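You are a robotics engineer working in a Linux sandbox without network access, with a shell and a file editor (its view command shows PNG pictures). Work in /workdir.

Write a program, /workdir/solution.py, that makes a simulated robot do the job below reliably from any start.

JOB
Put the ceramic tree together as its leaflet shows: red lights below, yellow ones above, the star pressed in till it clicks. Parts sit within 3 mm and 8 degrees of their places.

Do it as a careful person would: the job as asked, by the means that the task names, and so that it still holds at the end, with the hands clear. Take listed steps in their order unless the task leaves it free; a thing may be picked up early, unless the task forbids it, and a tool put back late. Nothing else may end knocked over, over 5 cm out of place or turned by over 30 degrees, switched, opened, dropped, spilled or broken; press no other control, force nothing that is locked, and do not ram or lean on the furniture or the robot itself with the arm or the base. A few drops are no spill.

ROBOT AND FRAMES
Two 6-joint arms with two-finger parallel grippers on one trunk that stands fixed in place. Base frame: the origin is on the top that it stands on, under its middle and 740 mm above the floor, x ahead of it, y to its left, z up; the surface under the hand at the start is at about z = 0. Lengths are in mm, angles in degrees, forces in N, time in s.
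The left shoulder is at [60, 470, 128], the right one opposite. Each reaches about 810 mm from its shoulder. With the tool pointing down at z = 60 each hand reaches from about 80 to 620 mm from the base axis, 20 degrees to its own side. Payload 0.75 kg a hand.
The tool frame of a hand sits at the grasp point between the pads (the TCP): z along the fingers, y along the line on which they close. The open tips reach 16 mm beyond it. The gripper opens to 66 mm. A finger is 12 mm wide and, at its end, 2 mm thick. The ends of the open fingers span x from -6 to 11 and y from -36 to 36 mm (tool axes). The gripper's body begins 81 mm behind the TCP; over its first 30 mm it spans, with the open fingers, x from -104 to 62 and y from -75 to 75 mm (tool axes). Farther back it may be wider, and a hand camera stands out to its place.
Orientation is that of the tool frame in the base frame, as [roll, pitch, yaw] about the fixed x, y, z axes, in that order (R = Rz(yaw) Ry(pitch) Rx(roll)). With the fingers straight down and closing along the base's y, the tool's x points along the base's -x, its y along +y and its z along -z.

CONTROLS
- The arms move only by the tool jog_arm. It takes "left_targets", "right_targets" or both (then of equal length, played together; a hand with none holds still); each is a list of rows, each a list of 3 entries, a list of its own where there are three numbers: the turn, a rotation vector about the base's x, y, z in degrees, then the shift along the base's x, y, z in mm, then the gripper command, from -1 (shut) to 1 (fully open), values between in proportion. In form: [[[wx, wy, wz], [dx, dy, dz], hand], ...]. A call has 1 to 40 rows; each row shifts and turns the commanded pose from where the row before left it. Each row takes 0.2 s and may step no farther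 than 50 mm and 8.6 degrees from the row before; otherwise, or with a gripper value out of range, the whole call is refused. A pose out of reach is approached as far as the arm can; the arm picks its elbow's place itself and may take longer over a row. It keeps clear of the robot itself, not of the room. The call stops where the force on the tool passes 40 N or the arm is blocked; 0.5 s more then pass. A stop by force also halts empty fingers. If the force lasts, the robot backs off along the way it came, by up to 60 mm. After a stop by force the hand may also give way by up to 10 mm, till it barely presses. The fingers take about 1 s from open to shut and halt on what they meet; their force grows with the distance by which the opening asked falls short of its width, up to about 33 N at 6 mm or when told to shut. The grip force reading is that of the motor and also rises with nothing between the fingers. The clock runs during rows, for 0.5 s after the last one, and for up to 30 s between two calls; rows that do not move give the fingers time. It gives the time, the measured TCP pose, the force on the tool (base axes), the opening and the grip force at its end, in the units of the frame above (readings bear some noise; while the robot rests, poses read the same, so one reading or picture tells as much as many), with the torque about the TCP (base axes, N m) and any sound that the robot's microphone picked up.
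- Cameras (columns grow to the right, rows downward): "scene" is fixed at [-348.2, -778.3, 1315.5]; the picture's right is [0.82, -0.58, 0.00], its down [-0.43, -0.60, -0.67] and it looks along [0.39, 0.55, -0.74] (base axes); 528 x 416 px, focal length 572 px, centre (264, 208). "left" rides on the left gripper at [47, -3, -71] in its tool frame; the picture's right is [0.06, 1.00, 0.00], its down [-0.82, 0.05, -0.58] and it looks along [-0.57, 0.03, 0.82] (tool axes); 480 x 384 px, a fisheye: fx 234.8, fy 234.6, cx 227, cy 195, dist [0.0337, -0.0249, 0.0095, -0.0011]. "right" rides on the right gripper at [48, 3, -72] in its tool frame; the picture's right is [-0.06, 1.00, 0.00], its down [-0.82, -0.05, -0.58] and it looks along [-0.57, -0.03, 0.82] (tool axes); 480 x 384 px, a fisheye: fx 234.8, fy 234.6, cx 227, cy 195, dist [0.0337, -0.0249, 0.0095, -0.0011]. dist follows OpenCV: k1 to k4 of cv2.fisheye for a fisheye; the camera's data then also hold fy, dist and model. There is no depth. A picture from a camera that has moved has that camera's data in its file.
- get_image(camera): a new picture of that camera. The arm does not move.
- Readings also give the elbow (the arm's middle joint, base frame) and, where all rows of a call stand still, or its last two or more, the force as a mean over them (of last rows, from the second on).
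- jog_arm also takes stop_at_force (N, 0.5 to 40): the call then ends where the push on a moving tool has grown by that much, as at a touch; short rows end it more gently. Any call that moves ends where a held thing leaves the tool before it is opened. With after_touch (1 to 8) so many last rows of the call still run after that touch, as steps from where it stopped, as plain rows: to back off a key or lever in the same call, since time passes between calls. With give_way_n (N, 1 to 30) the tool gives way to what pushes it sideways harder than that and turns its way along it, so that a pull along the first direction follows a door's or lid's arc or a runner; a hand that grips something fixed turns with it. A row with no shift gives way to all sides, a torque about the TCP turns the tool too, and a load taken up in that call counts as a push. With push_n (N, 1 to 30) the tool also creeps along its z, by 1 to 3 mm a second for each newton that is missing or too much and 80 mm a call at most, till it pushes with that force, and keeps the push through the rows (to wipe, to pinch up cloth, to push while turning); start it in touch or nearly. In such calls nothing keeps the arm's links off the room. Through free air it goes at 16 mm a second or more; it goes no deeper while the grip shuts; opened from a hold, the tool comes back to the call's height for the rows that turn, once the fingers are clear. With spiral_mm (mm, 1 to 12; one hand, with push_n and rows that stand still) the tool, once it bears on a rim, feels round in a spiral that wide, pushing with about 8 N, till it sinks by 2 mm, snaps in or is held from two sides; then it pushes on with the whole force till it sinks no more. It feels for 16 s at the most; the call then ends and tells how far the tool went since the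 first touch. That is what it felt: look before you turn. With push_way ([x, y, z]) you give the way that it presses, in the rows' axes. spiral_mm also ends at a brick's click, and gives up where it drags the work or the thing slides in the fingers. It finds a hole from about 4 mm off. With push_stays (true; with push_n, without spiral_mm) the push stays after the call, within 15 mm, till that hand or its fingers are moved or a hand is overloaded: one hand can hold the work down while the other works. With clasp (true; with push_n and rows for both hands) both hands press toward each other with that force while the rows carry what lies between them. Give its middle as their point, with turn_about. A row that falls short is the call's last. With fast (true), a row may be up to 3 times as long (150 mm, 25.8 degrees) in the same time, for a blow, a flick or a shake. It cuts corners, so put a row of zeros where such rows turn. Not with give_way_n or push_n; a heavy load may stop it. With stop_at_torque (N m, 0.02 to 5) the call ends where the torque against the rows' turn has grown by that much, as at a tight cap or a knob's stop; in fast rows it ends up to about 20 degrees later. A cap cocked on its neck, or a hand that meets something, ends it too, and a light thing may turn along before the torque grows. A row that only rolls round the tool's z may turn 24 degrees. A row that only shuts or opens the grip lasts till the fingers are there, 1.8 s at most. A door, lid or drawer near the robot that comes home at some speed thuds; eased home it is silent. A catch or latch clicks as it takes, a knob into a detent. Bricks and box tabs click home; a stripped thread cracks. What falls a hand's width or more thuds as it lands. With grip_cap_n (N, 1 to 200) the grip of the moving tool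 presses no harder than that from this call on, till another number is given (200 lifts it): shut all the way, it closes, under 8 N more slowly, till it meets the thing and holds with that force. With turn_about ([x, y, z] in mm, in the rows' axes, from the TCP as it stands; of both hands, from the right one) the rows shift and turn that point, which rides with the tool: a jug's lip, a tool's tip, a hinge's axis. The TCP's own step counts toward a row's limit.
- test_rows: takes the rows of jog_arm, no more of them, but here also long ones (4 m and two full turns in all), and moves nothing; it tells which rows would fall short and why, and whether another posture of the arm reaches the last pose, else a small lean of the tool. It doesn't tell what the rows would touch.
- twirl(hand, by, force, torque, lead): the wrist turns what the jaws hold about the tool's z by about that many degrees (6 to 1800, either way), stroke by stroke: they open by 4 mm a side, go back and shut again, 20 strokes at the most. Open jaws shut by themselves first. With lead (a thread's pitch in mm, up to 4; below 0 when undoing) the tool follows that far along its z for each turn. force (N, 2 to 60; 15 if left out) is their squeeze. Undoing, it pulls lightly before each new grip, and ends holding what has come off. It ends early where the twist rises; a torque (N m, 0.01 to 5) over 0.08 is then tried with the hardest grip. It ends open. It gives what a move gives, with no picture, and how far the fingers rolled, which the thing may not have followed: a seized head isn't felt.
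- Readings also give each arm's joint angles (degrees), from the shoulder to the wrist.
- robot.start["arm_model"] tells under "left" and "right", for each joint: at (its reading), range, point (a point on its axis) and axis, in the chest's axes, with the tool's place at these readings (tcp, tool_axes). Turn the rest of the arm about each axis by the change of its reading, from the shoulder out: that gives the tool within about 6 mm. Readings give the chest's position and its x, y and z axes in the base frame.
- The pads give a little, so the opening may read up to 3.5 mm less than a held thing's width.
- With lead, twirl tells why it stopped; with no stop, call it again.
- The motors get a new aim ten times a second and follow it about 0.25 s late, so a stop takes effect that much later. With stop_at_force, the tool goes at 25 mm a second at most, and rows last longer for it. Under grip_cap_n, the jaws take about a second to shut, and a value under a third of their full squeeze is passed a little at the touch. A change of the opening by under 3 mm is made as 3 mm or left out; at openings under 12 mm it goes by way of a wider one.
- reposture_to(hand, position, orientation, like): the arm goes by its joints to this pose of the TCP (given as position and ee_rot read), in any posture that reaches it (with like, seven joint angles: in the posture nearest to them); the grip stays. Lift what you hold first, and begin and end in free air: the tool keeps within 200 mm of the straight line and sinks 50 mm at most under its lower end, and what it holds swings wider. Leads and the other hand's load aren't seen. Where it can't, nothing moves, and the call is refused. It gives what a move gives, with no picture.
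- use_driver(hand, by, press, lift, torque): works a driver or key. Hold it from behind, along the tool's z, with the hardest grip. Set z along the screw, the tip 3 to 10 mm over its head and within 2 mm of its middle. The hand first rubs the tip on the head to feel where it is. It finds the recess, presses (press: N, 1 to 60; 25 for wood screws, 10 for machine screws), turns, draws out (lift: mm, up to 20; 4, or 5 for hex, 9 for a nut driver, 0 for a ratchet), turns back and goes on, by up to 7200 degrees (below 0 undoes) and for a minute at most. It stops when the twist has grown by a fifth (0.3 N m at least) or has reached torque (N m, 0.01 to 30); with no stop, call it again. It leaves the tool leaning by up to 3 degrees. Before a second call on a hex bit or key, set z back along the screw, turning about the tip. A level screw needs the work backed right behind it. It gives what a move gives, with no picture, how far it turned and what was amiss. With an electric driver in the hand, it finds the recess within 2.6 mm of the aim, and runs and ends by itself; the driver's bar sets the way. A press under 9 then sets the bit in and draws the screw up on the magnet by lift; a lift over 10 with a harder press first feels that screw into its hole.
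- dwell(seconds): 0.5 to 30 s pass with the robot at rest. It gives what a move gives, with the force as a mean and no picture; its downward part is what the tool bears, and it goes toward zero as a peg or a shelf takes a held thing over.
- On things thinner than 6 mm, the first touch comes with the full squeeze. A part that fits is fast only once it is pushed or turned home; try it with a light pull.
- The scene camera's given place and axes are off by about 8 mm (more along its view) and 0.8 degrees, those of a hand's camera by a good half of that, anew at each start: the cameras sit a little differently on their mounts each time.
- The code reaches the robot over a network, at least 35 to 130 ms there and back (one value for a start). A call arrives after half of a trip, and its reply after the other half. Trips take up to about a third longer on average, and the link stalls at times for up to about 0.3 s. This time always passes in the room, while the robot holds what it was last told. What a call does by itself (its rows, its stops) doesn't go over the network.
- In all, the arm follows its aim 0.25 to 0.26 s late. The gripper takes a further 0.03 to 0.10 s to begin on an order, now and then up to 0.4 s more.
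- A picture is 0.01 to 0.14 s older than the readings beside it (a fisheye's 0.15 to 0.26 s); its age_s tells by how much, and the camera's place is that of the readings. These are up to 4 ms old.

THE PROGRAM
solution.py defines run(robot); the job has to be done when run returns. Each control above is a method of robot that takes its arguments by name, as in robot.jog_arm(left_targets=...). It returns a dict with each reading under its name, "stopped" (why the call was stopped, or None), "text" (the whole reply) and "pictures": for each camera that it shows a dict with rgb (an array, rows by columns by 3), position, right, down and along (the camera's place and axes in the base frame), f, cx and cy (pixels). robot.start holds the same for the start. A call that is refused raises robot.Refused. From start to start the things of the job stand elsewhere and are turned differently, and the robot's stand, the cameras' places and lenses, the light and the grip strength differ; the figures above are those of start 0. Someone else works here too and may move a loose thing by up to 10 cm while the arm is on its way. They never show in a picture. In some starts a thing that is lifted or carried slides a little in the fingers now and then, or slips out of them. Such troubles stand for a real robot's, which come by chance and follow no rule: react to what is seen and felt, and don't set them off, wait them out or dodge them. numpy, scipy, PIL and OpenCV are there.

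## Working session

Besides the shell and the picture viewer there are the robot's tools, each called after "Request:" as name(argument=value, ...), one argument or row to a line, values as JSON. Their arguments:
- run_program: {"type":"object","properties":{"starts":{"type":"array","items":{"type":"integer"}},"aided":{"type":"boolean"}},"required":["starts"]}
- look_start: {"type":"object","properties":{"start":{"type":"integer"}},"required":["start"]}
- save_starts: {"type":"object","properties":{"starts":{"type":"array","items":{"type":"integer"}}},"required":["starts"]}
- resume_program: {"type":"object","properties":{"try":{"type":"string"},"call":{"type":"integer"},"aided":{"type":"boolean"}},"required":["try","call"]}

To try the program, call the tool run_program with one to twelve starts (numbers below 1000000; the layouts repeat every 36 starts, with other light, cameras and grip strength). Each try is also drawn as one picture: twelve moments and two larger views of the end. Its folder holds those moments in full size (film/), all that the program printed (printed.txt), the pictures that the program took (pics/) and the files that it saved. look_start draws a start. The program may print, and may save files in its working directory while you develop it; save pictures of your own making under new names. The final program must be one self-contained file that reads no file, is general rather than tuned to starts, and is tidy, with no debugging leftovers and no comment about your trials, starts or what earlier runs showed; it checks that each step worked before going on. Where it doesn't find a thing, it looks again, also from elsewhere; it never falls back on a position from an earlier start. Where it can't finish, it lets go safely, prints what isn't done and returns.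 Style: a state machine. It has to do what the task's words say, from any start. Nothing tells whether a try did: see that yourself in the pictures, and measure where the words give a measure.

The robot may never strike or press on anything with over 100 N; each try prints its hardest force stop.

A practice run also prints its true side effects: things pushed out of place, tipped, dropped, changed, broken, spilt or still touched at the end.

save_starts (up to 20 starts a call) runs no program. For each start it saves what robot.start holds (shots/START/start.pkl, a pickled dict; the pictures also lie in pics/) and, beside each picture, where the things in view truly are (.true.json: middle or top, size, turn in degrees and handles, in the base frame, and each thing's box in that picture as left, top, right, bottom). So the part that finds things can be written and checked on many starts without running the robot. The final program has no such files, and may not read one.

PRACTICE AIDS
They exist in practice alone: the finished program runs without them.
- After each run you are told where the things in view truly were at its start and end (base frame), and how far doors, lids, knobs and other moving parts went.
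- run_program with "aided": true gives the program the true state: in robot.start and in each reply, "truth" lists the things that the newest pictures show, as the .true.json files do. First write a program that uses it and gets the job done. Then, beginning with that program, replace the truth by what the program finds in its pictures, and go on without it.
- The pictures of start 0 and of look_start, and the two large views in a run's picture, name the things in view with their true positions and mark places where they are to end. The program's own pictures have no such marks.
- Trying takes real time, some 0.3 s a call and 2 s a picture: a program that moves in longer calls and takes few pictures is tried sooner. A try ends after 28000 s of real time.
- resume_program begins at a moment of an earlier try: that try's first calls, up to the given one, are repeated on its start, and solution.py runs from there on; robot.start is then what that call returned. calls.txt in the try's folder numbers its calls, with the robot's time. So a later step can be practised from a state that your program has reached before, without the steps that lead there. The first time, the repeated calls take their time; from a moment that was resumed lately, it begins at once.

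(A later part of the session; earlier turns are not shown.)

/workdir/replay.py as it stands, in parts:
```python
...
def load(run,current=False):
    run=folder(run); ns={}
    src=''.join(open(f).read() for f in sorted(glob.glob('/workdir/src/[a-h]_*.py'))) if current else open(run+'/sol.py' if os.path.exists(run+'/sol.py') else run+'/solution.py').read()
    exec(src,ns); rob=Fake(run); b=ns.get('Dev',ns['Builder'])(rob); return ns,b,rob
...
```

View /workdir/tmp/a.png

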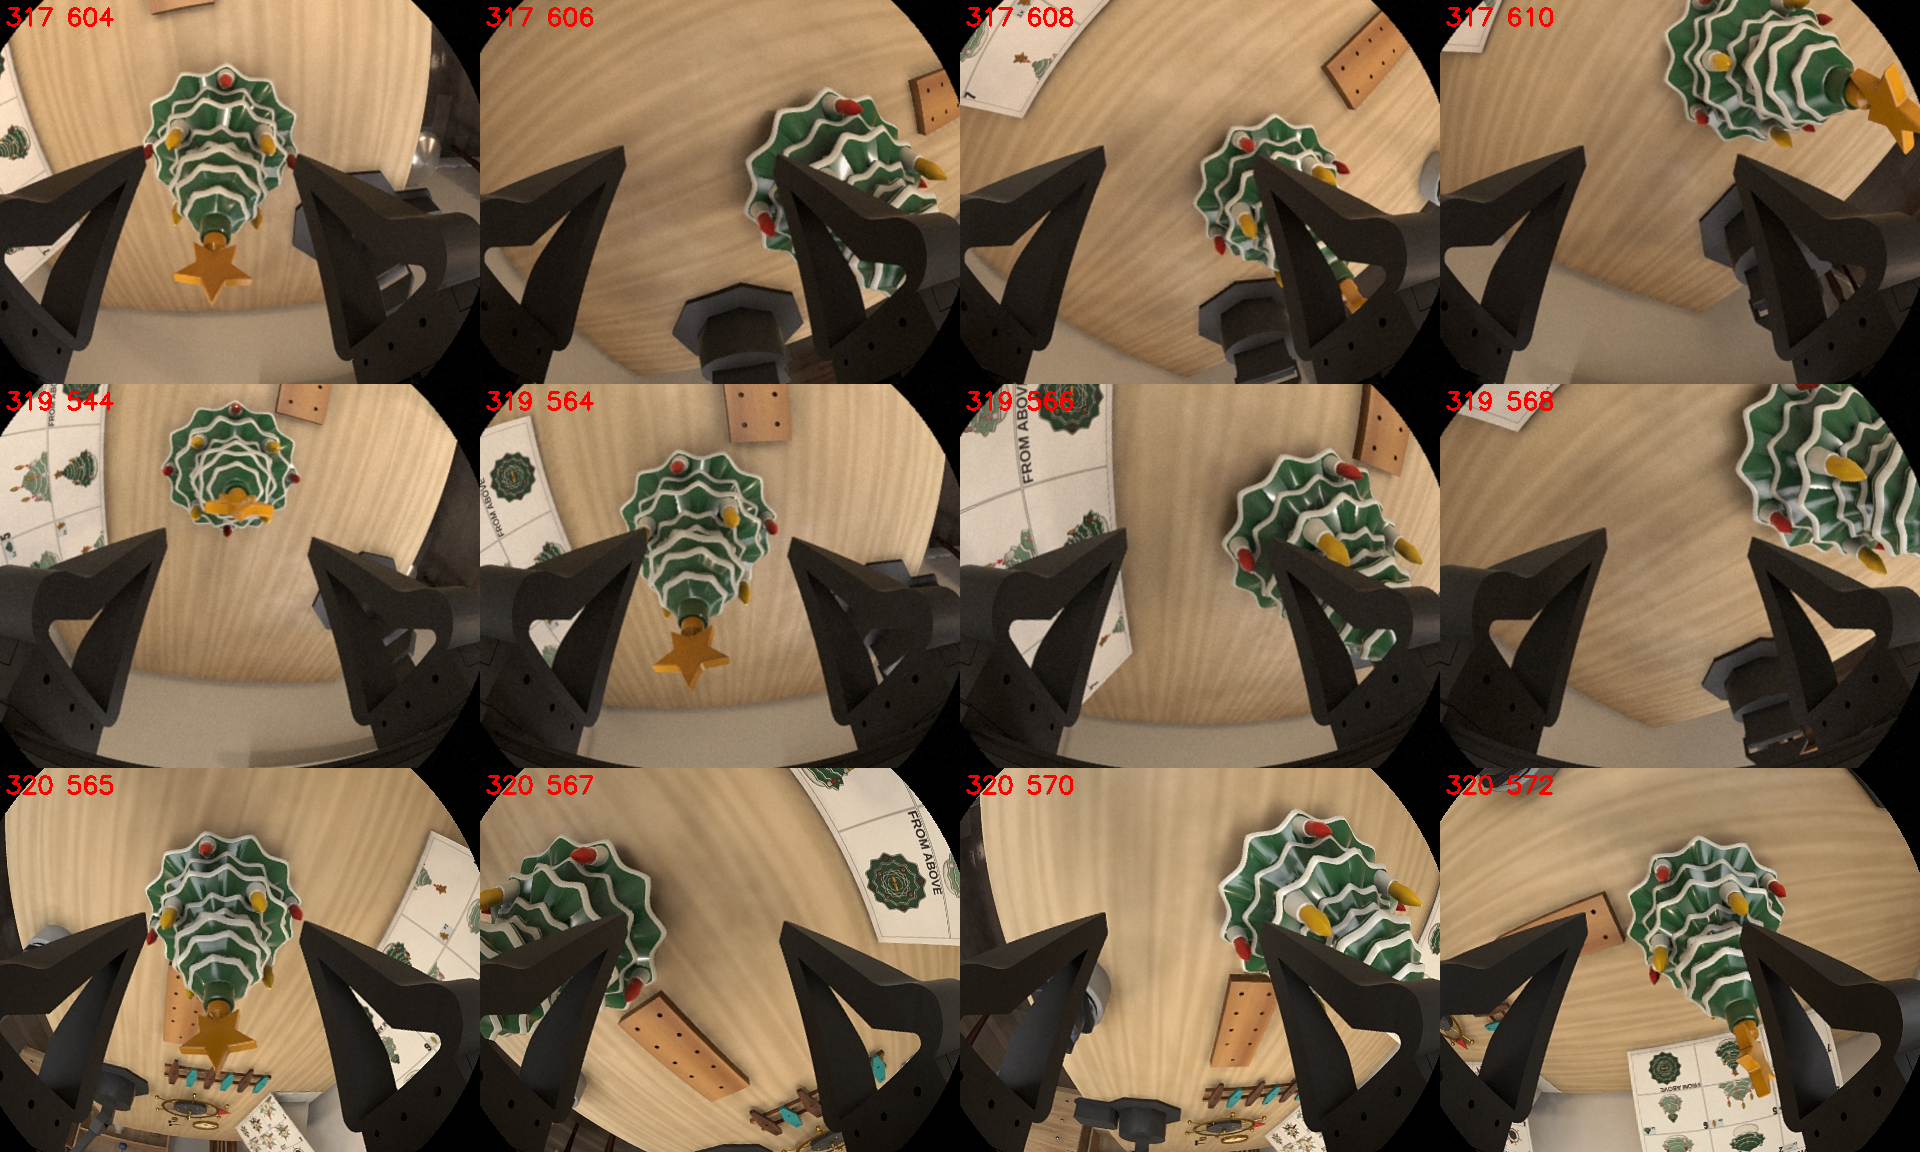

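View /workdir/runs/044_start313/film.png

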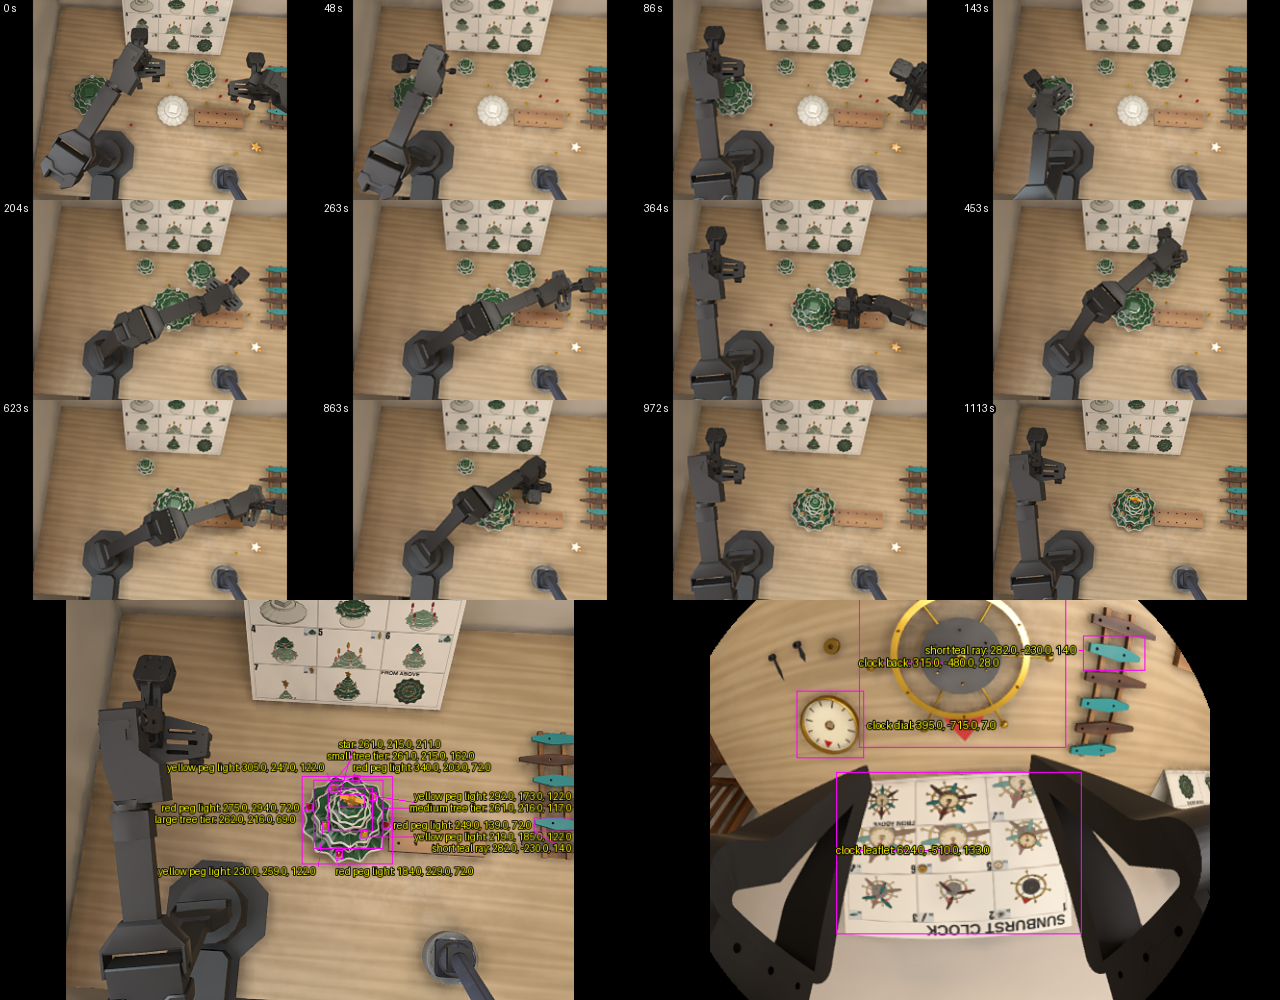

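```bash
cd /workdir && cat g5.py; cat rec.py | head -60; ls runs/042_start220; cat src/b_shapes.py | sed -n 1,160p | grep -n "TENON\|STEM\|LARGE =\|MEDIUM =\|SMALL =\|BASE =" 
```

```text
"""g5.py runs: seated parts according to the truth of the last pictures (aided)"""
import pickle,sys,numpy as np
Z={'large tree tier':69,'medium tree tier':117,'small tree tier':162,'red peg light':72,'yellow peg light':122,'star':211}
for run in sys.argv[1:]:
    st,log=pickle.load(open(f'runs/{run}/rec.pkl','rb')); T=[r['truth'] for n,k,r in log if n=='get_image' and r.get('truth')]; seen={}; age={}
    c=next(np.array(t['centre']) for ts in T[::-1] for t in ts if t['name']=='large tree tier')
    for i,ts in enumerate(T[::-1]):
        for t in ts:
            if t['name'] in Z and abs(t['centre'][2]-Z[t['name']])<1.5 and t['tilt']<6:
                L=seen.setdefault(t['name'],[])
                if all(np.linalg.norm(np.subtract(t['centre'],o))>20 for o in L): L.append(t['centre']); age[t['name']]=i
    print(run,' '.join(f'{n[:3]}{len(seen.get(n,[]))}(age {age.get(n)})' for n in Z))


# ---- development only
import pickle, time, traceback, sys
class Rec:
    def __init__(s, robot):
        s.robot, s.start, s.Refused, s.log = robot, robot.start, robot.Refused, []
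    def __getattr__(s, name):
        def call(**kw):
            try: r = getattr(s.robot, name)(**kw)
            except s.robot.Refused as e:
                s.log.append((name, kw, str(e))); raise
            r2 = dict(r)
            if r.get('pictures'):
                r2['pictures'] = {k: dict(p, rgb=cv2.imencode('.png', np.asarray(p['rgb']))[1]) for k, p in r['pictures'].items()}
            if r.get('heard'): NOTES.append(f"<{len(s.log) + 1} {r['heard']}>")
            s.log.append((name, kw, r2)); return r
        return call
def traced(builder, rec):
    for name in STATES:
        def wrap_(f, name=name):
            def g():
                t = time.process_time(); r = None
                try:
                    r = f(); return r
                except Trouble as e:
                    NOTES.append(f'!! {str(e)[:70]}'); raise
                finally:
                    arm = builder.arm
                    TRACE.append(f'{len(rec.log):4d} {name:9s} {builder.step.shape.name:12s} {arm.side} cpu {time.process_time()-t:.1f} cost {builder.plan.cost if builder.plan else 0:.1f} at {np.round(arm.tool[:3,3])} ' + ' '.join(NOTES)); NOTES.clear()
            return g
        if hasattr(builder, name): setattr(builder, name, wrap_(getattr(builder, name)))
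    old = builder.look
    def look(*a, **k):
        load = builder.arm.load; before = load and load.in_hand
        arm = builder.arm; by = sys._getframe(1).f_code.co_name
        try: return old(*a, **k)
        finally:
            VIEWS.append(dict(call=len(rec.log), by=by, side=arm.side, joints=arm.joints, opening=arm.opening, load=load and load.shape.name, before=before,
                          in_hand=load and load.in_hand, step=builder.steps.index(builder.step), parts=[(p.shape.name, p.pose.copy(), p.mounted) for p in builder.room.parts if p.in_hand is None]))
    builder.look = look
STATES = 'survey choose search inspect grasp deliver set_down stack insert press check recover finish review give_up'.split()
TRACE, NOTES, VIEWS = [], [], []
def run(robot):
    rec = Rec(robot); b = globals().get('Dev', Builder)(rec); traced(b, rec)
    try: b.run()
    except Exception: traceback.print_exc(); print(traceback.format_exc()[-1500:])
    finally:
        pickle.dump((rec.start, rec.log), open('rec.pkl', 'wb')); open('trace.txt', 'w').write('\n'.join(TRACE) + '\n')
        pickle.dump(dict(views=VIEWS, errors=b.calibration.errors, arms={s: (a.mount, a.white_balance) for s, a in b.arms.items()},
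                         room=(b.room.bare, b.room.timber)), open('views.pkl', 'wb'))
calls.txt
film
film.png
pics
printed.txt
rec.pkl
solution.py
trace.txt
views.pkl
7:TENON_WIDTH, TENON_HEIGHT, STEM_LENGTH = 34.0, 15.0, 10.0
41:        self.square = top[0] > TENON_WIDTH / 2
42:        self.grip = Grip(TENON_WIDTH if self.square else 2 * top[0], 20, self.platform + 2.5, 90 if self.square else 15)
144:STEM = lathe((1.2, 0), (2.45, 1.5), (2.45, STEM_LENGTH + 0.5))
147:BASE = Scalloped("base", 16, [(0, 66.5, 63.9, 8.6)], (21, 36, 51), 135, white=True)
148:LARGE = Scalloped("large tier", 12, [(0, 90.5, 82.5, 8.85), (0.5, 70.1, 63.85, 21.4), (0, 48.5, 44.65, 38.5)],
150:MEDIUM = Scalloped("medium tier", 12, [(0.5, 64.7, 58.95, 7.4), (0, 44.05, 40.3, 20.7), (0.5, 35.4, 33.2, 35.65)],
152:SMALL = Scalloped("small tier", 8, [(0, 38.55, 35.5, 8.2), (0.5, 32.0, 29.35, 21.2), (0, 21.95, 20.65, 36.0)],
157:RED, YELLOW = (Peg(colour + " light", colour, (55, 400), [BULB, STEM], "outward", 21, shift(z=5.6) @ turn(1, 89), 1.3,
159:STAR = Peg("star", "yellow", (400, 1200), [lathe((6.55, 10), (6.55, 18.2)), STEM] + star_points(22.5, 10.2, 6.5, 34.3),
```

```bash
cd /workdir && export OMP_NUM_THREADS=1 && cat > g6.py <<'E'
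import pickle,sys,glob,numpy as np
Z={'tree base':26,'large tree tier':69,'medium tree tier':117,'small tree tier':162,'star':211}
R=[]
for run in sorted(sum((glob.glob(f'runs/{k}_start*') for k in sys.argv[1:]),[])):
    try: st,log=pickle.load(open(f'{run}/rec.pkl','rb'))
    except Exception: continue
    T=[r['truth'] for n,k,r in log if n=='get_image' and isinstance(r,dict) and r.get('truth')]; L={}
    for ts in T:
        for t in ts:
            if t['name'] in Z: L[t['name']]=t
    if len(L)<5 or any(abs(L[n]['centre'][2]-Z[n])>1.5 for n in Z): continue
    c=np.array([L[n]['centre'] for n in Z])[:,:2]; y=np.array([L[n]['yaw'] for n in Z])
    R.append(np.r_[np.diff(c,axis=0).ravel(),np.linalg.norm(c[1:]-c[0],axis=1),(np.diff(y)+45)%90-45])
R=np.array(R); np.set_printoptions(precision=1,suppress=True,linewidth=150)
print(len(R),L['star'])
print('mean',R.mean(0)); print('std ',R.std(0)); print('max ',np.abs(R).max(0)); print(np.sort(R[:,11]))
E
python3 g6.py 034 035 036 037 042
```

```text
47 {'name': 'star', 'centre': [236.0, 205.0, 211.0], 'size': [44.0, 14.0, 57.0], 'yaw': 135.0, 'tilt': 0, 'foot_top_z': [182.0, 239.0]}
mean [ 0.  -0.  -0.2 -0.1 -0.1  0.   0.   0.   0.6  0.9  1.2  1.2 -0.2  0.  -0.1 -0.1]
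std  [0.5 0.6 0.5 0.7 0.5 0.5 0.  0.  0.6 0.6 0.6 0.6 0.6 0.7 0.3 0.9]
max  [1.  1.  1.  1.  1.  1.  0.  0.  1.4 2.  2.2 2.2 2.  2.  1.  3. ]
[0.  0.  0.  0.  0.  0.  1.  1.  1.  1.  1.  1.  1.  1.  1.  1.  1.  1.  1.  1.  1.  1.  1.  1.4 1.4 1.4 1.4 1.4 1.4 1.4 1.4 1.4 1.4 1.4 1.4 1.4 1.4
 1.4 1.4 1.4 1.4 2.  2.  2.  2.2 2.2 2.2]
```

Request:
run_program(
  starts=[324,325,326,327,328,329,330,331,332,333,334,335],
)

```text
start 324: the program ran to its end; ended at 966 s after 537 calls; force stops 0; side effects: none; picture: runs/045_start324/film.png
truly, at the start (base frame, mm): tree base middle [267.0, 178.0, 26.0], turned -175.0 degrees; large tree tier middle [236.0, 376.0, 33.0], turned 165.0 degrees; red peg light middle [444.0, -100.0, 19.0], turned -40.0 degrees; red peg light middle [415.0, 118.0, 19.0], turned 44.0 degrees; red peg light middle [453.0, 125.0, 19.0], turned -145.0 degrees; red peg light middle [360.0, -64.0, 19.0], turned 163.0 degrees; medium tree tier middle [487.0, 23.0, 31.0], turned -89.0 degrees; yellow peg light middle [198.0, 6.0, 19.0], turned 15.0 degrees; yellow peg light middle [369.0, 158.0, 19.0], turned 91.0 degrees; yellow peg light middle [354.0, -98.0, 19.0], turned -176.0 degrees; yellow peg light middle [384.0, 18.0, 19.0], turned 27.0 degrees; small tree tier middle [487.0, 228.0, 30.0], turned 27.0 degrees; star middle [223.0, -173.0, 6.0], turned -113.0 degrees; peg block middle [290.0, -25.0, 8.0], turned -90.0 degrees; long brown ray middle [285.0, -266.0, 14.0], turned 88.0 degrees; long brown ray middle [379.0, -266.0, 14.0], turned 90.0 degrees
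truly, at the end (base frame, mm): tree base middle [267.0, 177.0, 26.0], turned -175.0 degrees; large tree tier middle [268.0, 178.0, 69.0], turned 95.0 degrees; red peg light middle [261.0, 256.0, 72.0], turned -81.0 degrees; red peg light middle [275.0, 99.0, 72.0], turned 150.0 degrees; red peg light middle [189.0, 171.0, 72.0], turned 175.0 degrees; red peg light middle [347.0, 185.0, 72.0], turned 74.0 degrees; medium tree tier middle [268.0, 178.0, 117.0], turned -176.0 degrees; yellow peg light middle [234.0, 138.0, 122.0], turned -71.0 degrees; yellow peg light middle [302.0, 218.0, 122.0], turned 171.0 degrees; yellow peg light middle [228.0, 212.0, 122.0], turned -158.0 degrees; yellow peg light middle [308.0, 144.0, 122.0], turned -55.0 degrees; small tree tier middle [268.0, 177.0, 162.0], turned 4.0 degrees; star middle [268.0, 177.0, 211.0], turned -175.0 degrees; clock back middle [365.0, -530.0, 28.0], turned -90.0 degrees; short teal ray middle [332.0, -280.0, 14.0], turned 88.0 degrees; long brown ray middle [285.0, -266.0, 14.0], turned 88.0 degrees
The tree is put together.

start 325: the program ran to its end; ended at 1023 s after 573 calls; force stops 0; side effects: none; picture: runs/045_start325/film.png
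truly, at the start (base frame, mm): tree base middle [211.0, 205.0, 26.0], turned -63.0 degrees; large tree tier middle [283.0, 463.0, 33.0], turned 115.0 degrees; red peg light middle [221.0, 39.0, 19.0], turned 14.0 degrees; red peg light middle [222.0, -32.0, 19.0], turned -149.0 degrees; red peg light middle [511.0, 194.0, 19.0], turned -45.0 degrees; red peg light middle [301.0, -159.0, 19.0], turned -166.0 degrees; medium tree tier middle [436.0, 23.0, 31.0], turned -8.0 degrees; yellow peg light middle [171.0, 27.0, 19.0], turned -13.0 degrees; yellow peg light middle [330.0, 134.0, 19.0], turned 48.0 degrees; yellow peg light middle [444.0, 154.0, 19.0], turned 66.0 degrees; yellow peg light middle [368.0, 144.0, 19.0], turned 156.0 degrees; small tree tier middle [424.0, 243.0, 30.0], turned -48.0 degrees; star middle [168.0, -166.0, 6.0], turned -1.0 degrees; peg block middle [290.0, -25.0, 8.0], turned -90.0 degrees; long brown ray middle [379.0, -266.0, 14.0], turned 90.0 degrees; long brown ray middle [286.0, -266.0, 14.0], turned 88.0 degrees
truly, at the end (base frame, mm): large tree tier middle [211.0, 204.0, 69.0], turned -62.0 degrees; red peg light middle [247.0, 135.0, 72.0], turned 101.0 degrees; red peg light middle [141.0, 167.0, 72.0], turned 73.0 degrees; red peg light middle [175.0, 274.0, 72.0], turned 70.0 degrees; red peg light middle [281.0, 241.0, 72.0], turned 154.0 degrees; medium tree tier middle [211.0, 203.0, 117.0], turned 28.0 degrees; yellow peg light middle [195.0, 153.0, 122.0], turned -39.0 degrees; yellow peg light middle [261.0, 187.0, 122.0], turned 47.0 degrees; yellow peg light middle [160.0, 219.0, 122.0], turned -25.0 degrees; yellow peg light middle [226.0, 254.0, 122.0], turned 48.0 degrees; small tree tier middle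 [211.0, 203.0, 162.0], turned -62.0 degrees; star middle [211.0, 203.0, 211.0], turned -151.0 degrees; clock back middle [365.0, -530.0, 28.0], turned -90.0 degrees; short teal ray middle [332.0, -280.0, 14.0], turned 88.0 degrees; long brown ray middle [286.0, -266.0, 14.0], turned 88.0 degrees; long brown ray middle [379.0, -266.0, 14.0], turned 90.0 degrees
red light: the stem missed the socket
The tree is put together.

start 326: the program ran to its end; ended at 1715 s after 825 calls; force stops 0; side effects: none; picture: runs/045_start326/film.png
truly, at the start (base frame, mm): tree base middle [314.0, 270.0, 26.0], turned -89.0 degrees; large tree tier middle [449.0, 541.0, 33.0], turned -18.0 degrees; red peg light middle [382.0, 115.0, 19.0], turned 108.0 degrees; red peg light middle [209.0, -141.0, 19.0], turned -156.0 degrees; red peg light middle [467.0, 257.0, 19.0], turned -150.0 degrees; red peg light middle [203.0, 231.0, 19.0], turned -174.0 degrees; medium tree tier middle [499.0, 149.0, 31.0], turned -91.0 degrees; yellow peg light middle [375.0, -3.0, 19.0], turned 147.0 degrees; yellow peg light middle [213.0, -47.0, 19.0], turned 173.0 degrees; yellow peg light middle [298.0, 386.0, 19.0], turned -10.0 degrees; yellow peg light middle [214.0, 81.0, 19.0], turned 46.0 degrees; small tree tier middle [476.0, 329.0, 30.0], turned -76.0 degrees; star middle [486.0, 15.0, 6.0], turned -49.0 degrees; peg block middle [290.0, 25.0, 8.0], turned -90.0 degrees; long brown ray middle [286.0, -216.0, 14.0], turned 88.0 degrees; short teal ray middle [332.0, -230.0, 14.0], turned 88.0 degrees
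truly, at the end (base frame, mm): large tree tier middle [314.0, 270.0, 69.0], turned -1.0 degrees; red peg light middle [313.0, 192.0, 72.0], turned -172.0 degrees; red peg light middle [315.0, 349.0, 72.0], turned 168.0 degrees; red peg light middle [393.0, 269.0, 72.0], turned 99.0 degrees; red peg light middle [235.0, 271.0, 72.0], turned -115.0 degrees; medium tree tier middle [314.0, 271.0, 117.0], turned -1.0 degrees; yellow peg light middle [352.0, 308.0, 122.0], turned 140.0 degrees; yellow peg light middle [277.0, 309.0, 122.0], turned 119.0 degrees; yellow peg light middle [351.0, 233.0, 122.0], turned -112.0 degrees; yellow peg light middle [276.0, 234.0, 122.0], turned 87.0 degrees; small tree tier middle [314.0, 271.0, 162.0], turned 178.0 degrees; star middle [314.0, 271.0, 211.0], turned -2.0 degrees; clock back middle [365.0, -480.0, 28.0], turned -90.0 degrees; short teal ray middle [332.0, -230.0, 14.0], turned 88.0 degrees; clock dial middle [445.0, -715.0, 7.0], turned -115.0 degrees; long brown ray middle [286.0, -216.0, 14.0], turned 88.0 degrees
red light: the stem missed the socket
red light: the stem missed the socket
star: the right arm stopped: stopped in row 21 (right hand): the held thing left the tool; the commanded pose is now the measured one
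the star has slipped out of the fingers
star: the star is not where it was
star: the star is not where it was
star: the star is not where it was
The tree is put together.

start 327: the program ran to its end; ended at 1068 s after 575 calls; force stops 0; side effects: none; picture: runs/045_start327/film.png
truly, at the start (base frame, mm): tree base middle [241.0, 138.0, 26.0], turned -95.0 degrees; large tree tier middle [298.0, 428.0, 33.0], turned 170.0 degrees; red peg light middle [272.0, 33.0, 19.0], turned -42.0 degrees; red peg light middle [163.0, -92.0, 19.0], turned -92.0 degrees; red peg light middle [442.0, -228.0, 19.0], turned -78.0 degrees; red peg light middle [356.0, 135.0, 19.0], turned -20.0 degrees; medium tree tier middle [435.0, -100.0, 31.0], turned 14.0 degrees; yellow peg light middle [214.0, -97.0, 19.0], turned 35.0 degrees; yellow peg light middle [411.0, 33.0, 19.0], turned 76.0 degrees; yellow peg light middle [348.0, 185.0, 19.0], turned 94.0 degrees; yellow peg light middle [213.0, 42.0, 19.0], turned -49.0 degrees; small tree tier middle [463.0, 230.0, 30.0], turned 172.0 degrees; star middle [185.0, -167.0, 6.0], turned -116.0 degrees; peg block middle [290.0, -125.0, 8.0], turned -90.0 degrees; long brown ray middle [286.0, -366.0, 14.0], turned 88.0 degrees; long brown ray middle [379.0, -366.0, 14.0], turned 90.0 degrees
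truly, at the end (base frame, mm): tree base middle [241.0, 138.0, 26.0], turned -95.0 degrees; large tree tier middle [240.0, 137.0, 69.0], turned 85.0 degrees; red peg light middle [247.0, 215.0, 72.0], turned -65.0 degrees; red peg light middle [233.0, 59.0, 72.0], turned -156.0 degrees; red peg light middle [162.0, 144.0, 72.0], turned -37.0 degrees; medium tree tier middle [240.0, 138.0, 117.0], turned 84.0 degrees; yellow peg light middle [206.0, 178.0, 122.0], turned 141.0 degrees; yellow peg light middle [281.0, 171.0, 122.0], turned 106.0 degrees; yellow peg light middle [199.0, 104.0, 122.0], turned 121.0 degrees; small tree tier middle [240.0, 138.0, 162.0], turned 175.0 degrees; star middle [240.0, 138.0, 211.0], turned 175.0 degrees; short teal ray middle [332.0, -380.0, 14.0], turned 88.0 degrees; long brown ray middle [286.0, -366.0, 14.0], turned 88.0 degrees; clock back middle [366.0, -630.0, 28.0], turned -90.0 degrees; long brown ray middle [379.0, -366.0, 14.0], turned 90.0 degrees; short teal ray middle [426.0, -380.0, 14.0], turned 90.0 degrees
The tree is put together.

start 328: the program ran to its end; ended at 994 s after 523 calls; force stops 0; side effects: none; picture: runs/045_start328/film.png
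truly, at the start (base frame, mm): tree base middle [191.0, 209.0, 26.0], turned -17.0 degrees; large tree tier middle [274.0, 418.0, 33.0], turned -86.0 degrees; red peg light middle [393.0, 131.0, 19.0], turned 60.0 degrees; red peg light middle [333.0, 104.0, 19.0], turned -134.0 degrees; red peg light middle [173.0, 15.0, 19.0], turned 135.0 degrees; red peg light middle [489.0, 92.0, 19.0], turned 118.0 degrees; medium tree tier middle [377.0, 4.0, 31.0], turned -103.0 degrees; yellow peg light middle [487.0, 223.0, 19.0], turned -156.0 degrees; yellow peg light middle [115.0, -19.0, 19.0], turned -90.0 degrees; yellow peg light middle [328.0, -193.0, 19.0], turned -14.0 degrees; yellow peg light middle [325.0, -129.0, 19.0], turned -70.0 degrees; small tree tier middle [378.0, 228.0, 30.0], turned -20.0 degrees; star middle [439.0, -151.0, 6.0], turned -4.0 degrees; peg block middle [240.0, -75.0, 8.0], turned -90.0 degrees; long brown ray middle [329.0, -316.0, 14.0], turned 90.0 degrees; short teal ray middle [282.0, -330.0, 14.0], turned 88.0 degrees
truly, at the end (base frame, mm): large tree tier middle [190.0, 208.0, 69.0], turned 163.0 degrees; red peg light middle [167.0, 133.0, 72.0], turned -66.0 degrees; red peg light middle [266.0, 185.0, 72.0], turned -66.0 degrees; red peg light middle [213.0, 284.0, 72.0], turned 19.0 degrees; red peg light middle [115.0, 232.0, 72.0], turned 125.0 degrees; medium tree tier middle [191.0, 208.0, 117.0], turned -16.0 degrees; yellow peg light middle [165.0, 255.0, 122.0], turned -77.0 degrees; yellow peg light middle [237.0, 234.0, 122.0], turned -60.0 degrees; yellow peg light middle [216.0, 162.0, 122.0], turned -174.0 degrees; yellow peg light middle [144.0, 183.0, 122.0], turned 26.0 degrees; small tree tier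 middle [190.0, 208.0, 162.0], turned -17.0 degrees; star middle [190.0, 208.0, 211.0], turned 164.0 degrees; clock back middle [315.0, -580.0, 28.0], turned -90.0 degrees; short teal ray middle [282.0, -330.0, 14.0], turned 88.0 degrees; long brown ray middle [329.0, -316.0, 14.0], turned 90.0 degrees; short teal ray middle [376.0, -330.0, 14.0], turned 90.0 degrees
The tree is put together.

start 329: the program ran to its end; ended at 1031 s after 580 calls; force stops 0; side effects: none; picture: runs/045_start329/film.png
truly, at the start (base frame, mm): tree base middle [236.0, 128.0, 26.0], turned -80.0 degrees; large tree tier middle [259.0, 372.0, 33.0], turned 83.0 degrees; red peg light middle [375.0, 58.0, 19.0], turned 177.0 degrees; red peg light middle [110.0, 100.0, 19.0], turned -173.0 degrees; red peg light middle [81.0, -45.0, 19.0], turned -134.0 degrees; red peg light middle [223.0, -7.0, 19.0], turned -120.0 degrees; medium tree tier middle [329.0, -155.0, 31.0], turned -98.0 degrees; yellow peg light middle [280.0, 29.0, 19.0], turned -81.0 degrees; yellow peg light middle [119.0, 7.0, 19.0], turned -107.0 degrees; yellow peg light middle [432.0, -47.0, 19.0], turned -21.0 degrees; yellow peg light middle [316.0, -8.0, 19.0], turned 155.0 degrees; small tree tier middle [390.0, 202.0, 30.0], turned -73.0 degrees; star middle [377.0, 0.0, 6.0], turned 97.0 degrees; peg block middle [190.0, -125.0, 8.0], turned -90.0 degrees; tree leaflet middle [574.0, 80.0, 133.0], turned -90.0 degrees; long brown ray middle [279.0, -366.0, 14.0], turned 90.0 degrees
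truly, at the end (base frame, mm): tree base middle [262.0, 176.0, 26.0], turned -81.0 degrees; large tree tier middle [262.0, 177.0, 69.0], turned 99.0 degrees; red peg light middle [274.0, 99.0, 72.0], turned -3.0 degrees; red peg light middle [250.0, 255.0, 72.0], turned 92.0 degrees; red peg light middle [184.0, 164.0, 72.0], turned 54.0 degrees; red peg light middle [340.0, 189.0, 72.0], turned -1.0 degrees; medium tree tier middle [262.0, 177.0, 117.0], turned -82.0 degrees; yellow peg light middle [230.0, 135.0, 122.0], turned 154.0 degrees; yellow peg light middle [220.0, 209.0, 122.0], turned 69.0 degrees; yellow peg light middle [294.0, 219.0, 122.0], turned -102.0 degrees; yellow peg light middle [304.0, 145.0, 122.0], turned -47.0 degrees; small tree tier middle [262.0, 177.0, 162.0], turned -172.0 degrees; star middle [262.0, 177.0, 211.0], turned 97.0 degrees; short teal ray middle [326.0, -380.0, 14.0], turned 90.0 degrees; long brown ray middle [279.0, -366.0, 14.0], turned 90.0 degrees; short teal ray middle [232.0, -380.0, 14.0], turned 88.0 degrees
red light: cannot tell how it lies in the fingers
The tree is put together.

start 330: the program ran to its end; ended at 999 s after 530 calls; force stops 0; side effects: none; picture: runs/045_start330/film.png
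truly, at the start (base frame, mm): tree base middle [270.0, 265.0, 26.0], turned 175.0 degrees; large tree tier middle [280.0, 537.0, 33.0], turned -79.0 degrees; red peg light middle [336.0, 138.0, 19.0], turned 106.0 degrees; red peg light middle [155.0, 146.0, 19.0], turned -142.0 degrees; red peg light middle [323.0, 15.0, 19.0], turned -110.0 degrees; red peg light middle [457.0, 16.0, 19.0], turned 152.0 degrees; medium tree tier middle [434.0, 115.0, 31.0], turned -102.0 degrees; yellow peg light middle [104.0, 115.0, 19.0], turned -98.0 degrees; yellow peg light middle [129.0, 315.0, 19.0], turned -142.0 degrees; yellow peg light middle [336.0, -67.0, 19.0], turned 69.0 degrees; yellow peg light middle [470.0, 324.0, 19.0], turned 176.0 degrees; small tree tier middle [450.0, 401.0, 30.0], turned 85.0 degrees; star middle [30.0, 99.0, 6.0], turned 116.0 degrees; peg block middle [240.0, 25.0, 8.0], turned -90.0 degrees; long brown ray middle [329.0, -216.0, 14.0], turned 90.0 degrees; long brown ray middle [236.0, -216.0, 14.0], turned 88.0 degrees
truly, at the end (base frame, mm): large tree tier middle [271.0, 264.0, 69.0], turned -7.0 degrees; red peg light middle [261.0, 186.0, 72.0], turned -147.0 degrees; red peg light middle [192.0, 273.0, 72.0], turned -159.0 degrees; red peg light middle [280.0, 343.0, 72.0], turned -38.0 degrees; red peg light middle [349.0, 255.0, 72.0], turned 21.0 degrees; medium tree tier middle [271.0, 264.0, 117.0], turned -7.0 degrees; yellow peg light middle [312.0, 296.0, 122.0], turned -41.0 degrees; yellow peg light middle [229.0, 231.0, 122.0], turned -168.0 degrees; yellow peg light middle [239.0, 306.0, 122.0], turned 118.0 degrees; yellow peg light middle [303.0, 222.0, 122.0], turned -176.0 degrees; small tree tier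 middle [271.0, 264.0, 162.0], turned 82.0 degrees; star middle [271.0, 264.0, 211.0], turned 81.0 degrees; clock back middle [315.0, -480.0, 28.0], turned -90.0 degrees; clock dial middle [395.0, -715.0, 7.0], turned -115.0 degrees; clock leaflet middle [624.0, -510.0, 133.0], turned -90.0 degrees; short teal ray middle [282.0, -230.0, 14.0], turned 88.0 degrees
The tree is put together.

start 331: the program ran to its end; ended at 986 s after 558 calls; force stops 0; side effects: none; picture: runs/045_start331/film.png
truly, at the start (base frame, mm): tree base middle [203.0, 213.0, 26.0], turned -131.0 degrees; large tree tier middle [258.0, 484.0, 33.0], turned 126.0 degrees; red peg light middle [352.0, -211.0, 19.0], turned 28.0 degrees; red peg light middle [522.0, 69.0, 19.0], turned -16.0 degrees; red peg light middle [130.0, 24.0, 19.0], turned -44.0 degrees; red peg light middle [197.0, -224.0, 19.0], turned 140.0 degrees; medium tree tier middle [460.0, -54.0, 31.0], turned -61.0 degrees; yellow peg light middle [469.0, 131.0, 19.0], turned -94.0 degrees; yellow peg light middle [401.0, 134.0, 19.0], turned -1.0 degrees; yellow peg light middle [324.0, 89.0, 19.0], turned 122.0 degrees; yellow peg light middle [185.0, 38.0, 19.0], turned 89.0 degrees; small tree tier middle [477.0, 276.0, 30.0], turned -170.0 degrees; star middle [341.0, 149.0, 6.0], turned 95.0 degrees; peg block middle [290.0, -75.0, 8.0], turned -90.0 degrees; long brown ray middle [285.0, -316.0, 14.0], turned 88.0 degrees; long brown ray middle [379.0, -316.0, 14.0], turned 90.0 degrees
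truly, at the end (base frame, mm): large tree tier middle [203.0, 213.0, 69.0], turned 49.0 degrees; red peg light middle [144.0, 265.0, 72.0], turned -53.0 degrees; red peg light middle [255.0, 272.0, 72.0], turned -143.0 degrees; red peg light middle [151.0, 153.0, 72.0], turned -180.0 degrees; red peg light middle [263.0, 161.0, 72.0], turned 19.0 degrees; medium tree tier middle [203.0, 213.0, 117.0], turned -131.0 degrees; yellow peg light middle [208.0, 160.0, 122.0], turned -27.0 degrees; yellow peg light middle [151.0, 209.0, 122.0], turned 180.0 degrees; yellow peg light middle [199.0, 265.0, 122.0], turned -23.0 degrees; yellow peg light middle [256.0, 217.0, 122.0], turned -115.0 degrees; small tree tier middle [204.0, 212.0, 162.0], turned -131.0 degrees; star middle [204.0, 212.0, 211.0], turned -41.0 degrees; clock back middle [365.0, -580.0, 28.0], turned -90.0 degrees; short teal ray middle [332.0, -330.0, 14.0], turned 88.0 degrees; long brown ray middle [285.0, -316.0, 14.0], turned 88.0 degrees; long brown ray middle [379.0, -316.0, 14.0], turned 90.0 degrees
The tree is put together.

start 332: the program ran to its end; ended at 965 s after 556 calls; force stops 0; side effects: none; picture: runs/045_start332/film.png
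truly, at the start (base frame, mm): tree base middle [380.0, 145.0, 26.0], turned -86.0 degrees; large tree tier middle [397.0, 434.0, 33.0], turned -166.0 degrees; red peg light middle [542.0, 137.0, 19.0], turned -81.0 degrees; red peg light middle [218.0, -112.0, 19.0], turned -124.0 degrees; red peg light middle [181.0, -36.0, 19.0], turned 132.0 degrees; red peg light middle [387.0, -154.0, 19.0], turned 86.0 degrees; medium tree tier middle [431.0, -17.0, 31.0], turned 178.0 degrees; yellow peg light middle [213.0, 191.0, 19.0], turned 14.0 degrees; yellow peg light middle [221.0, -191.0, 19.0], turned 65.0 degrees; yellow peg light middle [212.0, 105.0, 19.0], turned -166.0 degrees; yellow peg light middle [502.0, 86.0, 19.0], turned -26.0 degrees; small tree tier middle [507.0, 224.0, 30.0], turned -99.0 degrees; star middle [483.0, -156.0, 6.0], turned 3.0 degrees; peg block middle [290.0, -75.0, 8.0], turned -90.0 degrees; long brown ray middle [379.0, -316.0, 14.0], turned 90.0 degrees; long brown ray middle [285.0, -316.0, 14.0], turned 88.0 degrees
truly, at the end (base frame, mm): tree base middle [380.0, 145.0, 26.0], turned -86.0 degrees; large tree tier middle [381.0, 145.0, 69.0], turned 92.0 degrees; red peg light middle [378.0, 223.0, 72.0], turned 166.0 degrees; red peg light middle [384.0, 66.0, 72.0], turned -25.0 degrees; red peg light middle [460.0, 147.0, 72.0], turned -44.0 degrees; red peg light middle [301.0, 141.0, 72.0], turned 137.0 degrees; medium tree tier middle [381.0, 145.0, 117.0], turned -178.0 degrees; yellow peg light middle [417.0, 183.0, 122.0], turned -14.0 degrees; yellow peg light middle [345.0, 106.0, 122.0], turned 99.0 degrees; yellow peg light middle [343.0, 180.0, 122.0], turned 147.0 degrees; yellow peg light middle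 [420.0, 109.0, 122.0], turned 40.0 degrees; small tree tier middle [381.0, 145.0, 162.0], turned -88.0 degrees; star middle [381.0, 145.0, 211.0], turned -177.0 degrees; clock back middle [365.0, -580.0, 28.0], turned -90.0 degrees; short teal ray middle [332.0, -330.0, 14.0], turned 88.0 degrees; long brown ray middle [285.0, -316.0, 14.0], turned 88.0 degrees
yellow light: no hand can bring it to its place
The tree is put together.

start 333: the program ran to its end; ended at 1004 s after 591 calls; force stops 0; side effects: none; picture: runs/045_start333/film.png
truly, at the start (base frame, mm): tree base middle [335.0, 100.0, 26.0], turned -90.0 degrees; large tree tier middle [238.0, 376.0, 33.0], turned 73.0 degrees; red peg light middle [490.0, 156.0, 19.0], turned -43.0 degrees; red peg light middle [159.0, -149.0, 19.0], turned -137.0 degrees; red peg light middle [456.0, 129.0, 19.0], turned 14.0 degrees; red peg light middle [153.0, -57.0, 19.0], turned 8.0 degrees; medium tree tier middle [451.0, -148.0, 31.0], turned 58.0 degrees; yellow peg light middle [474.0, 45.0, 19.0], turned -15.0 degrees; yellow peg light middle [246.0, 103.0, 19.0], turned 86.0 degrees; yellow peg light middle [422.0, -15.0, 19.0], turned -92.0 degrees; yellow peg light middle [213.0, 41.0, 19.0], turned -87.0 degrees; small tree tier middle [490.0, 252.0, 30.0], turned 127.0 degrees; star middle [340.0, -15.0, 6.0], turned 99.0 degrees; peg block middle [290.0, -125.0, 8.0], turned -90.0 degrees; long brown ray middle [379.0, -366.0, 14.0], turned 90.0 degrees; short teal ray middle [332.0, -380.0, 14.0], turned 88.0 degrees
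truly, at the end (base frame, mm): tree base middle [335.0, 100.0, 26.0], turned -90.0 degrees; large tree tier middle [335.0, 100.0, 69.0], turned 1.0 degrees; red peg light middle [336.0, 21.0, 72.0], turned -43.0 degrees; red peg light middle [334.0, 179.0, 72.0], turned -110.0 degrees; red peg light middle [256.0, 99.0, 72.0], turned 153.0 degrees; red peg light middle [414.0, 102.0, 72.0], turned -153.0 degrees; medium tree tier middle [334.0, 100.0, 117.0], turned -179.0 degrees; yellow peg light middle [370.0, 139.0, 122.0], turned -37.0 degrees; yellow peg light middle [373.0, 64.0, 122.0], turned 44.0 degrees; yellow peg light middle [298.0, 62.0, 122.0], turned -120.0 degrees; yellow peg light middle [296.0, 137.0, 122.0], turned -141.0 degrees; small tree tier middle [334.0, 100.0, 162.0], turned 91.0 degrees; star middle [334.0, 100.0, 211.0], turned 91.0 degrees; short teal ray middle [332.0, -380.0, 14.0], turned 88.0 degrees; long brown ray middle [286.0, -366.0, 14.0], turned 88.0 degrees; clock back middle [366.0, -630.0, 28.0], turned -90.0 degrees
The tree is put together.

start 334: the program ran to its end; ended at 1078 s after 603 calls; force stops 0; side effects: none; picture: runs/045_start334/film.png
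truly, at the start (base frame, mm): tree base middle [291.0, 136.0, 26.0], turned -94.0 degrees; large tree tier middle [365.0, 350.0, 33.0], turned 88.0 degrees; red peg light middle [149.0, 66.0, 19.0], turned -47.0 degrees; red peg light middle [140.0, 215.0, 19.0], turned 73.0 degrees; red peg light middle [342.0, 34.0, 19.0], turned -149.0 degrees; red peg light middle [185.0, 94.0, 19.0], turned 158.0 degrees; medium tree tier middle [391.0, -62.0, 31.0], turned -89.0 degrees; yellow peg light middle [125.0, 3.0, 19.0], turned 143.0 degrees; yellow peg light middle [171.0, 197.0, 19.0], turned -175.0 degrees; yellow peg light middle [434.0, 77.0, 19.0], turned 53.0 degrees; small tree tier middle [430.0, 157.0, 30.0], turned -62.0 degrees; star middle [349.0, -195.0, 6.0], turned -141.0 degrees; peg block middle [240.0, -75.0, 8.0], turned -90.0 degrees; tree leaflet middle [607.0, 153.0, 133.0], turned -90.0 degrees; long brown ray middle [329.0, -316.0, 14.0], turned 90.0 degrees; long brown ray middle [423.0, -316.0, 14.0], turned 92.0 degrees
truly, at the end (base frame, mm): tree base middle [291.0, 136.0, 26.0], turned -94.0 degrees; large tree tier middle [291.0, 137.0, 69.0], turned 86.0 degrees; red peg light middle [369.0, 131.0, 72.0], turned -124.0 degrees; red peg light middle [212.0, 143.0, 72.0], turned -115.0 degrees; red peg light middle [297.0, 216.0, 72.0], turned 176.0 degrees; red peg light middle [285.0, 58.0, 72.0], turned -148.0 degrees; medium tree tier middle [290.0, 137.0, 117.0], turned -93.0 degrees; yellow peg light middle [326.0, 98.0, 122.0], turned -68.0 degrees; yellow peg light middle [255.0, 176.0, 122.0], turned -77.0 degrees; yellow peg light middle [330.0, 173.0, 122.0], turned 38.0 degrees; yellow peg light middle [251.0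, 102.0, 122.0], turned 21.0 degrees; small tree tier middle [290.0, 137.0, 162.0], turned -93.0 degrees; star middle [290.0, 137.0, 211.0], turned 176.0 degrees; clock back middle [316.0, -580.0, 28.0], turned -90.0 degrees; short teal ray middle [282.0, -330.0, 14.0], turned 88.0 degrees; long brown ray middle [329.0, -316.0, 14.0], turned 90.0 degrees
The tree is put together.

start 335: the program ran to its end; ended at 1217 s after 637 calls; force stops 0; side effects: none; picture: runs/045_start335/film.png
truly, at the start (base frame, mm): tree base middle [286.0, 254.0, 26.0], turned -90.0 degrees; large tree tier middle [267.0, 445.0, 33.0], turned 166.0 degrees; red peg light middle [378.0, 130.0, 19.0], turned 18.0 degrees; red peg light middle [500.0, 212.0, 19.0], turned -164.0 degrees; red peg light middle [198.0, 151.0, 19.0], turned -34.0 degrees; red peg light middle [444.0, -4.0, 19.0], turned -171.0 degrees; medium tree tier middle [468.0, 107.0, 31.0], turned -92.0 degrees; yellow peg light middle [502.0, -57.0, 19.0], turned 10.0 degrees; yellow peg light middle [492.0, 3.0, 19.0], turned 74.0 degrees; yellow peg light middle [217.0, -38.0, 19.0], turned 40.0 degrees; yellow peg light middle [217.0, 94.0, 19.0], turned -153.0 degrees; small tree tier middle [471.0, 390.0, 30.0], turned -45.0 degrees; star middle [386.0, -80.0, 6.0], turned 89.0 degrees; peg block middle [290.0, 25.0, 8.0], turned -90.0 degrees; long brown ray middle [379.0, -216.0, 14.0], turned 90.0 degrees; long brown ray middle [285.0, -216.0, 14.0], turned 88.0 degrees
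truly, at the end (base frame, mm): tree base middle [286.0, 254.0, 26.0], turned -90.0 degrees; large tree tier middle [286.0, 254.0, 69.0], turned 90.0 degrees; red peg light middle [207.0, 253.0, 72.0], turned 7.0 degrees; red peg light middle [285.0, 332.0, 72.0], turned -163.0 degrees; red peg light middle [287.0, 175.0, 72.0], turned 174.0 degrees; red peg light middle [365.0, 254.0, 72.0], turned 61.0 degrees; medium tree tier middle [286.0, 253.0, 117.0], turned -90.0 degrees; yellow peg light middle [248.0, 291.0, 122.0], turned 76.0 degrees; yellow peg light middle [249.0, 216.0, 122.0], turned 76.0 degrees; yellow peg light middle [323.0, 291.0, 122.0], turned 72.0 degrees; small tree tier middle [286.0, 253.0, 162.0], turned -90.0 degrees; star middle [286.0, 253.0, 211.0], turned -180.0 degrees; clock back middle [360.0, -478.0, 28.0], turned -96.0 degrees; short teal ray middle [332.0, -230.0, 14.0], turned 88.0 degrees; clock dial middle [445.0, -715.0, 7.0], turned -115.0 degrees; long brown ray middle [285.0, -216.0, 14.0], turned 88.0 degrees
yellow light: the fingers closed to 0 mm
yellow light: the yellow light is not where it was
yellow light: the yellow light is not where it was
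yellow light: the yellow light is not where it was
yellow light: the fingers closed to 0 mm
The tree is put together.
```

```bash
cd /workdir && python3 - <<'E'
import json,glob,numpy as np
P=sorted(glob.glob('runs/045_start335/pics/*.json'),key=lambda p:int(p.split('/')[-1].split('_')[0]))
for p in P:
    d=json.load(open(p))
    if 'right' in p.split('/')[-1]: print(p.split('/')[-1], np.round(d['position']), end=' | ')
E
head -5 runs/045_start335/calls.txt | cut -c1-200
```

```text
000_right.json [306. -27. 290.] | 028_right.json [ 337. -160.  348.] | 032_right.json [ 221. -127.  356.] | 034_right.json [ 294. -128.  328.] | 037_right.json [ 269. -101.  320.] | 361_right.json [ 267. -369.  136.] | 363_right.json [ 435. -433.  152.] | 365_right.json [ 390. -365.  159.] | 419_right.json [ 271. -350.  151.] | 421_right.json [ 442. -285.  167.] | 424_right.json [ 379. -463.  188.] | 426_right.json [ 355. -370.  152.] | 431_right.json [ 284. -404.  145.] | 434_right.json [ 452. -354.  160.] | 436_right.json [ 370. -244.  183.] | 438_right.json [ 378. -509.  169.] | 442_right.json [ 329. -279.  110.] | 462_right.json [ 260. -351.  146.] | 466_right.json [ 317. -320.  139.] | 471_right.json [ 280. -402.  144.] | 473_right.json [ 257. -388.  111.] | 488_right.json [ 263. -345.  147.] | 490_right.json [ 398. -433.  163.] | 492_right.json [ 373. -234.  185.] | 494_right.json [307. -79. 134.] | 496_right.json [415.  21. 152.] | 498_right.json [511. -82. 173.] | 502_right.json [ 364. -241.  159.] | 504_right.json [ 554. -214.  142.] | 506_right.json [ 492. -155.  136.] | 508_right.json [438. -85. 130.] | 519_right.json [440. -84. 123.] | 521_right.json [ 178. -126.  128.] | 618_right.json [ 383. -177.  149.] | 620_right.json [466. -85. 122.] | 631_right.json [466. -83. 121.] | 635_right.json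 [295. 180. 329.] | 638_right.json [291. 179. 306.] | 647_right.json [290. 176. 287.] | 648_right.json [290. 176. 287.] | 652_right.json [290. 175. 283.] | 656_right.json [291. 175. 332.] | 1 1.6 s reposture_to
2 7.8 s jog_arm
3 10.2 s jog_arm
4 10.2 s get_image
5 12.7 s jog_arm
```

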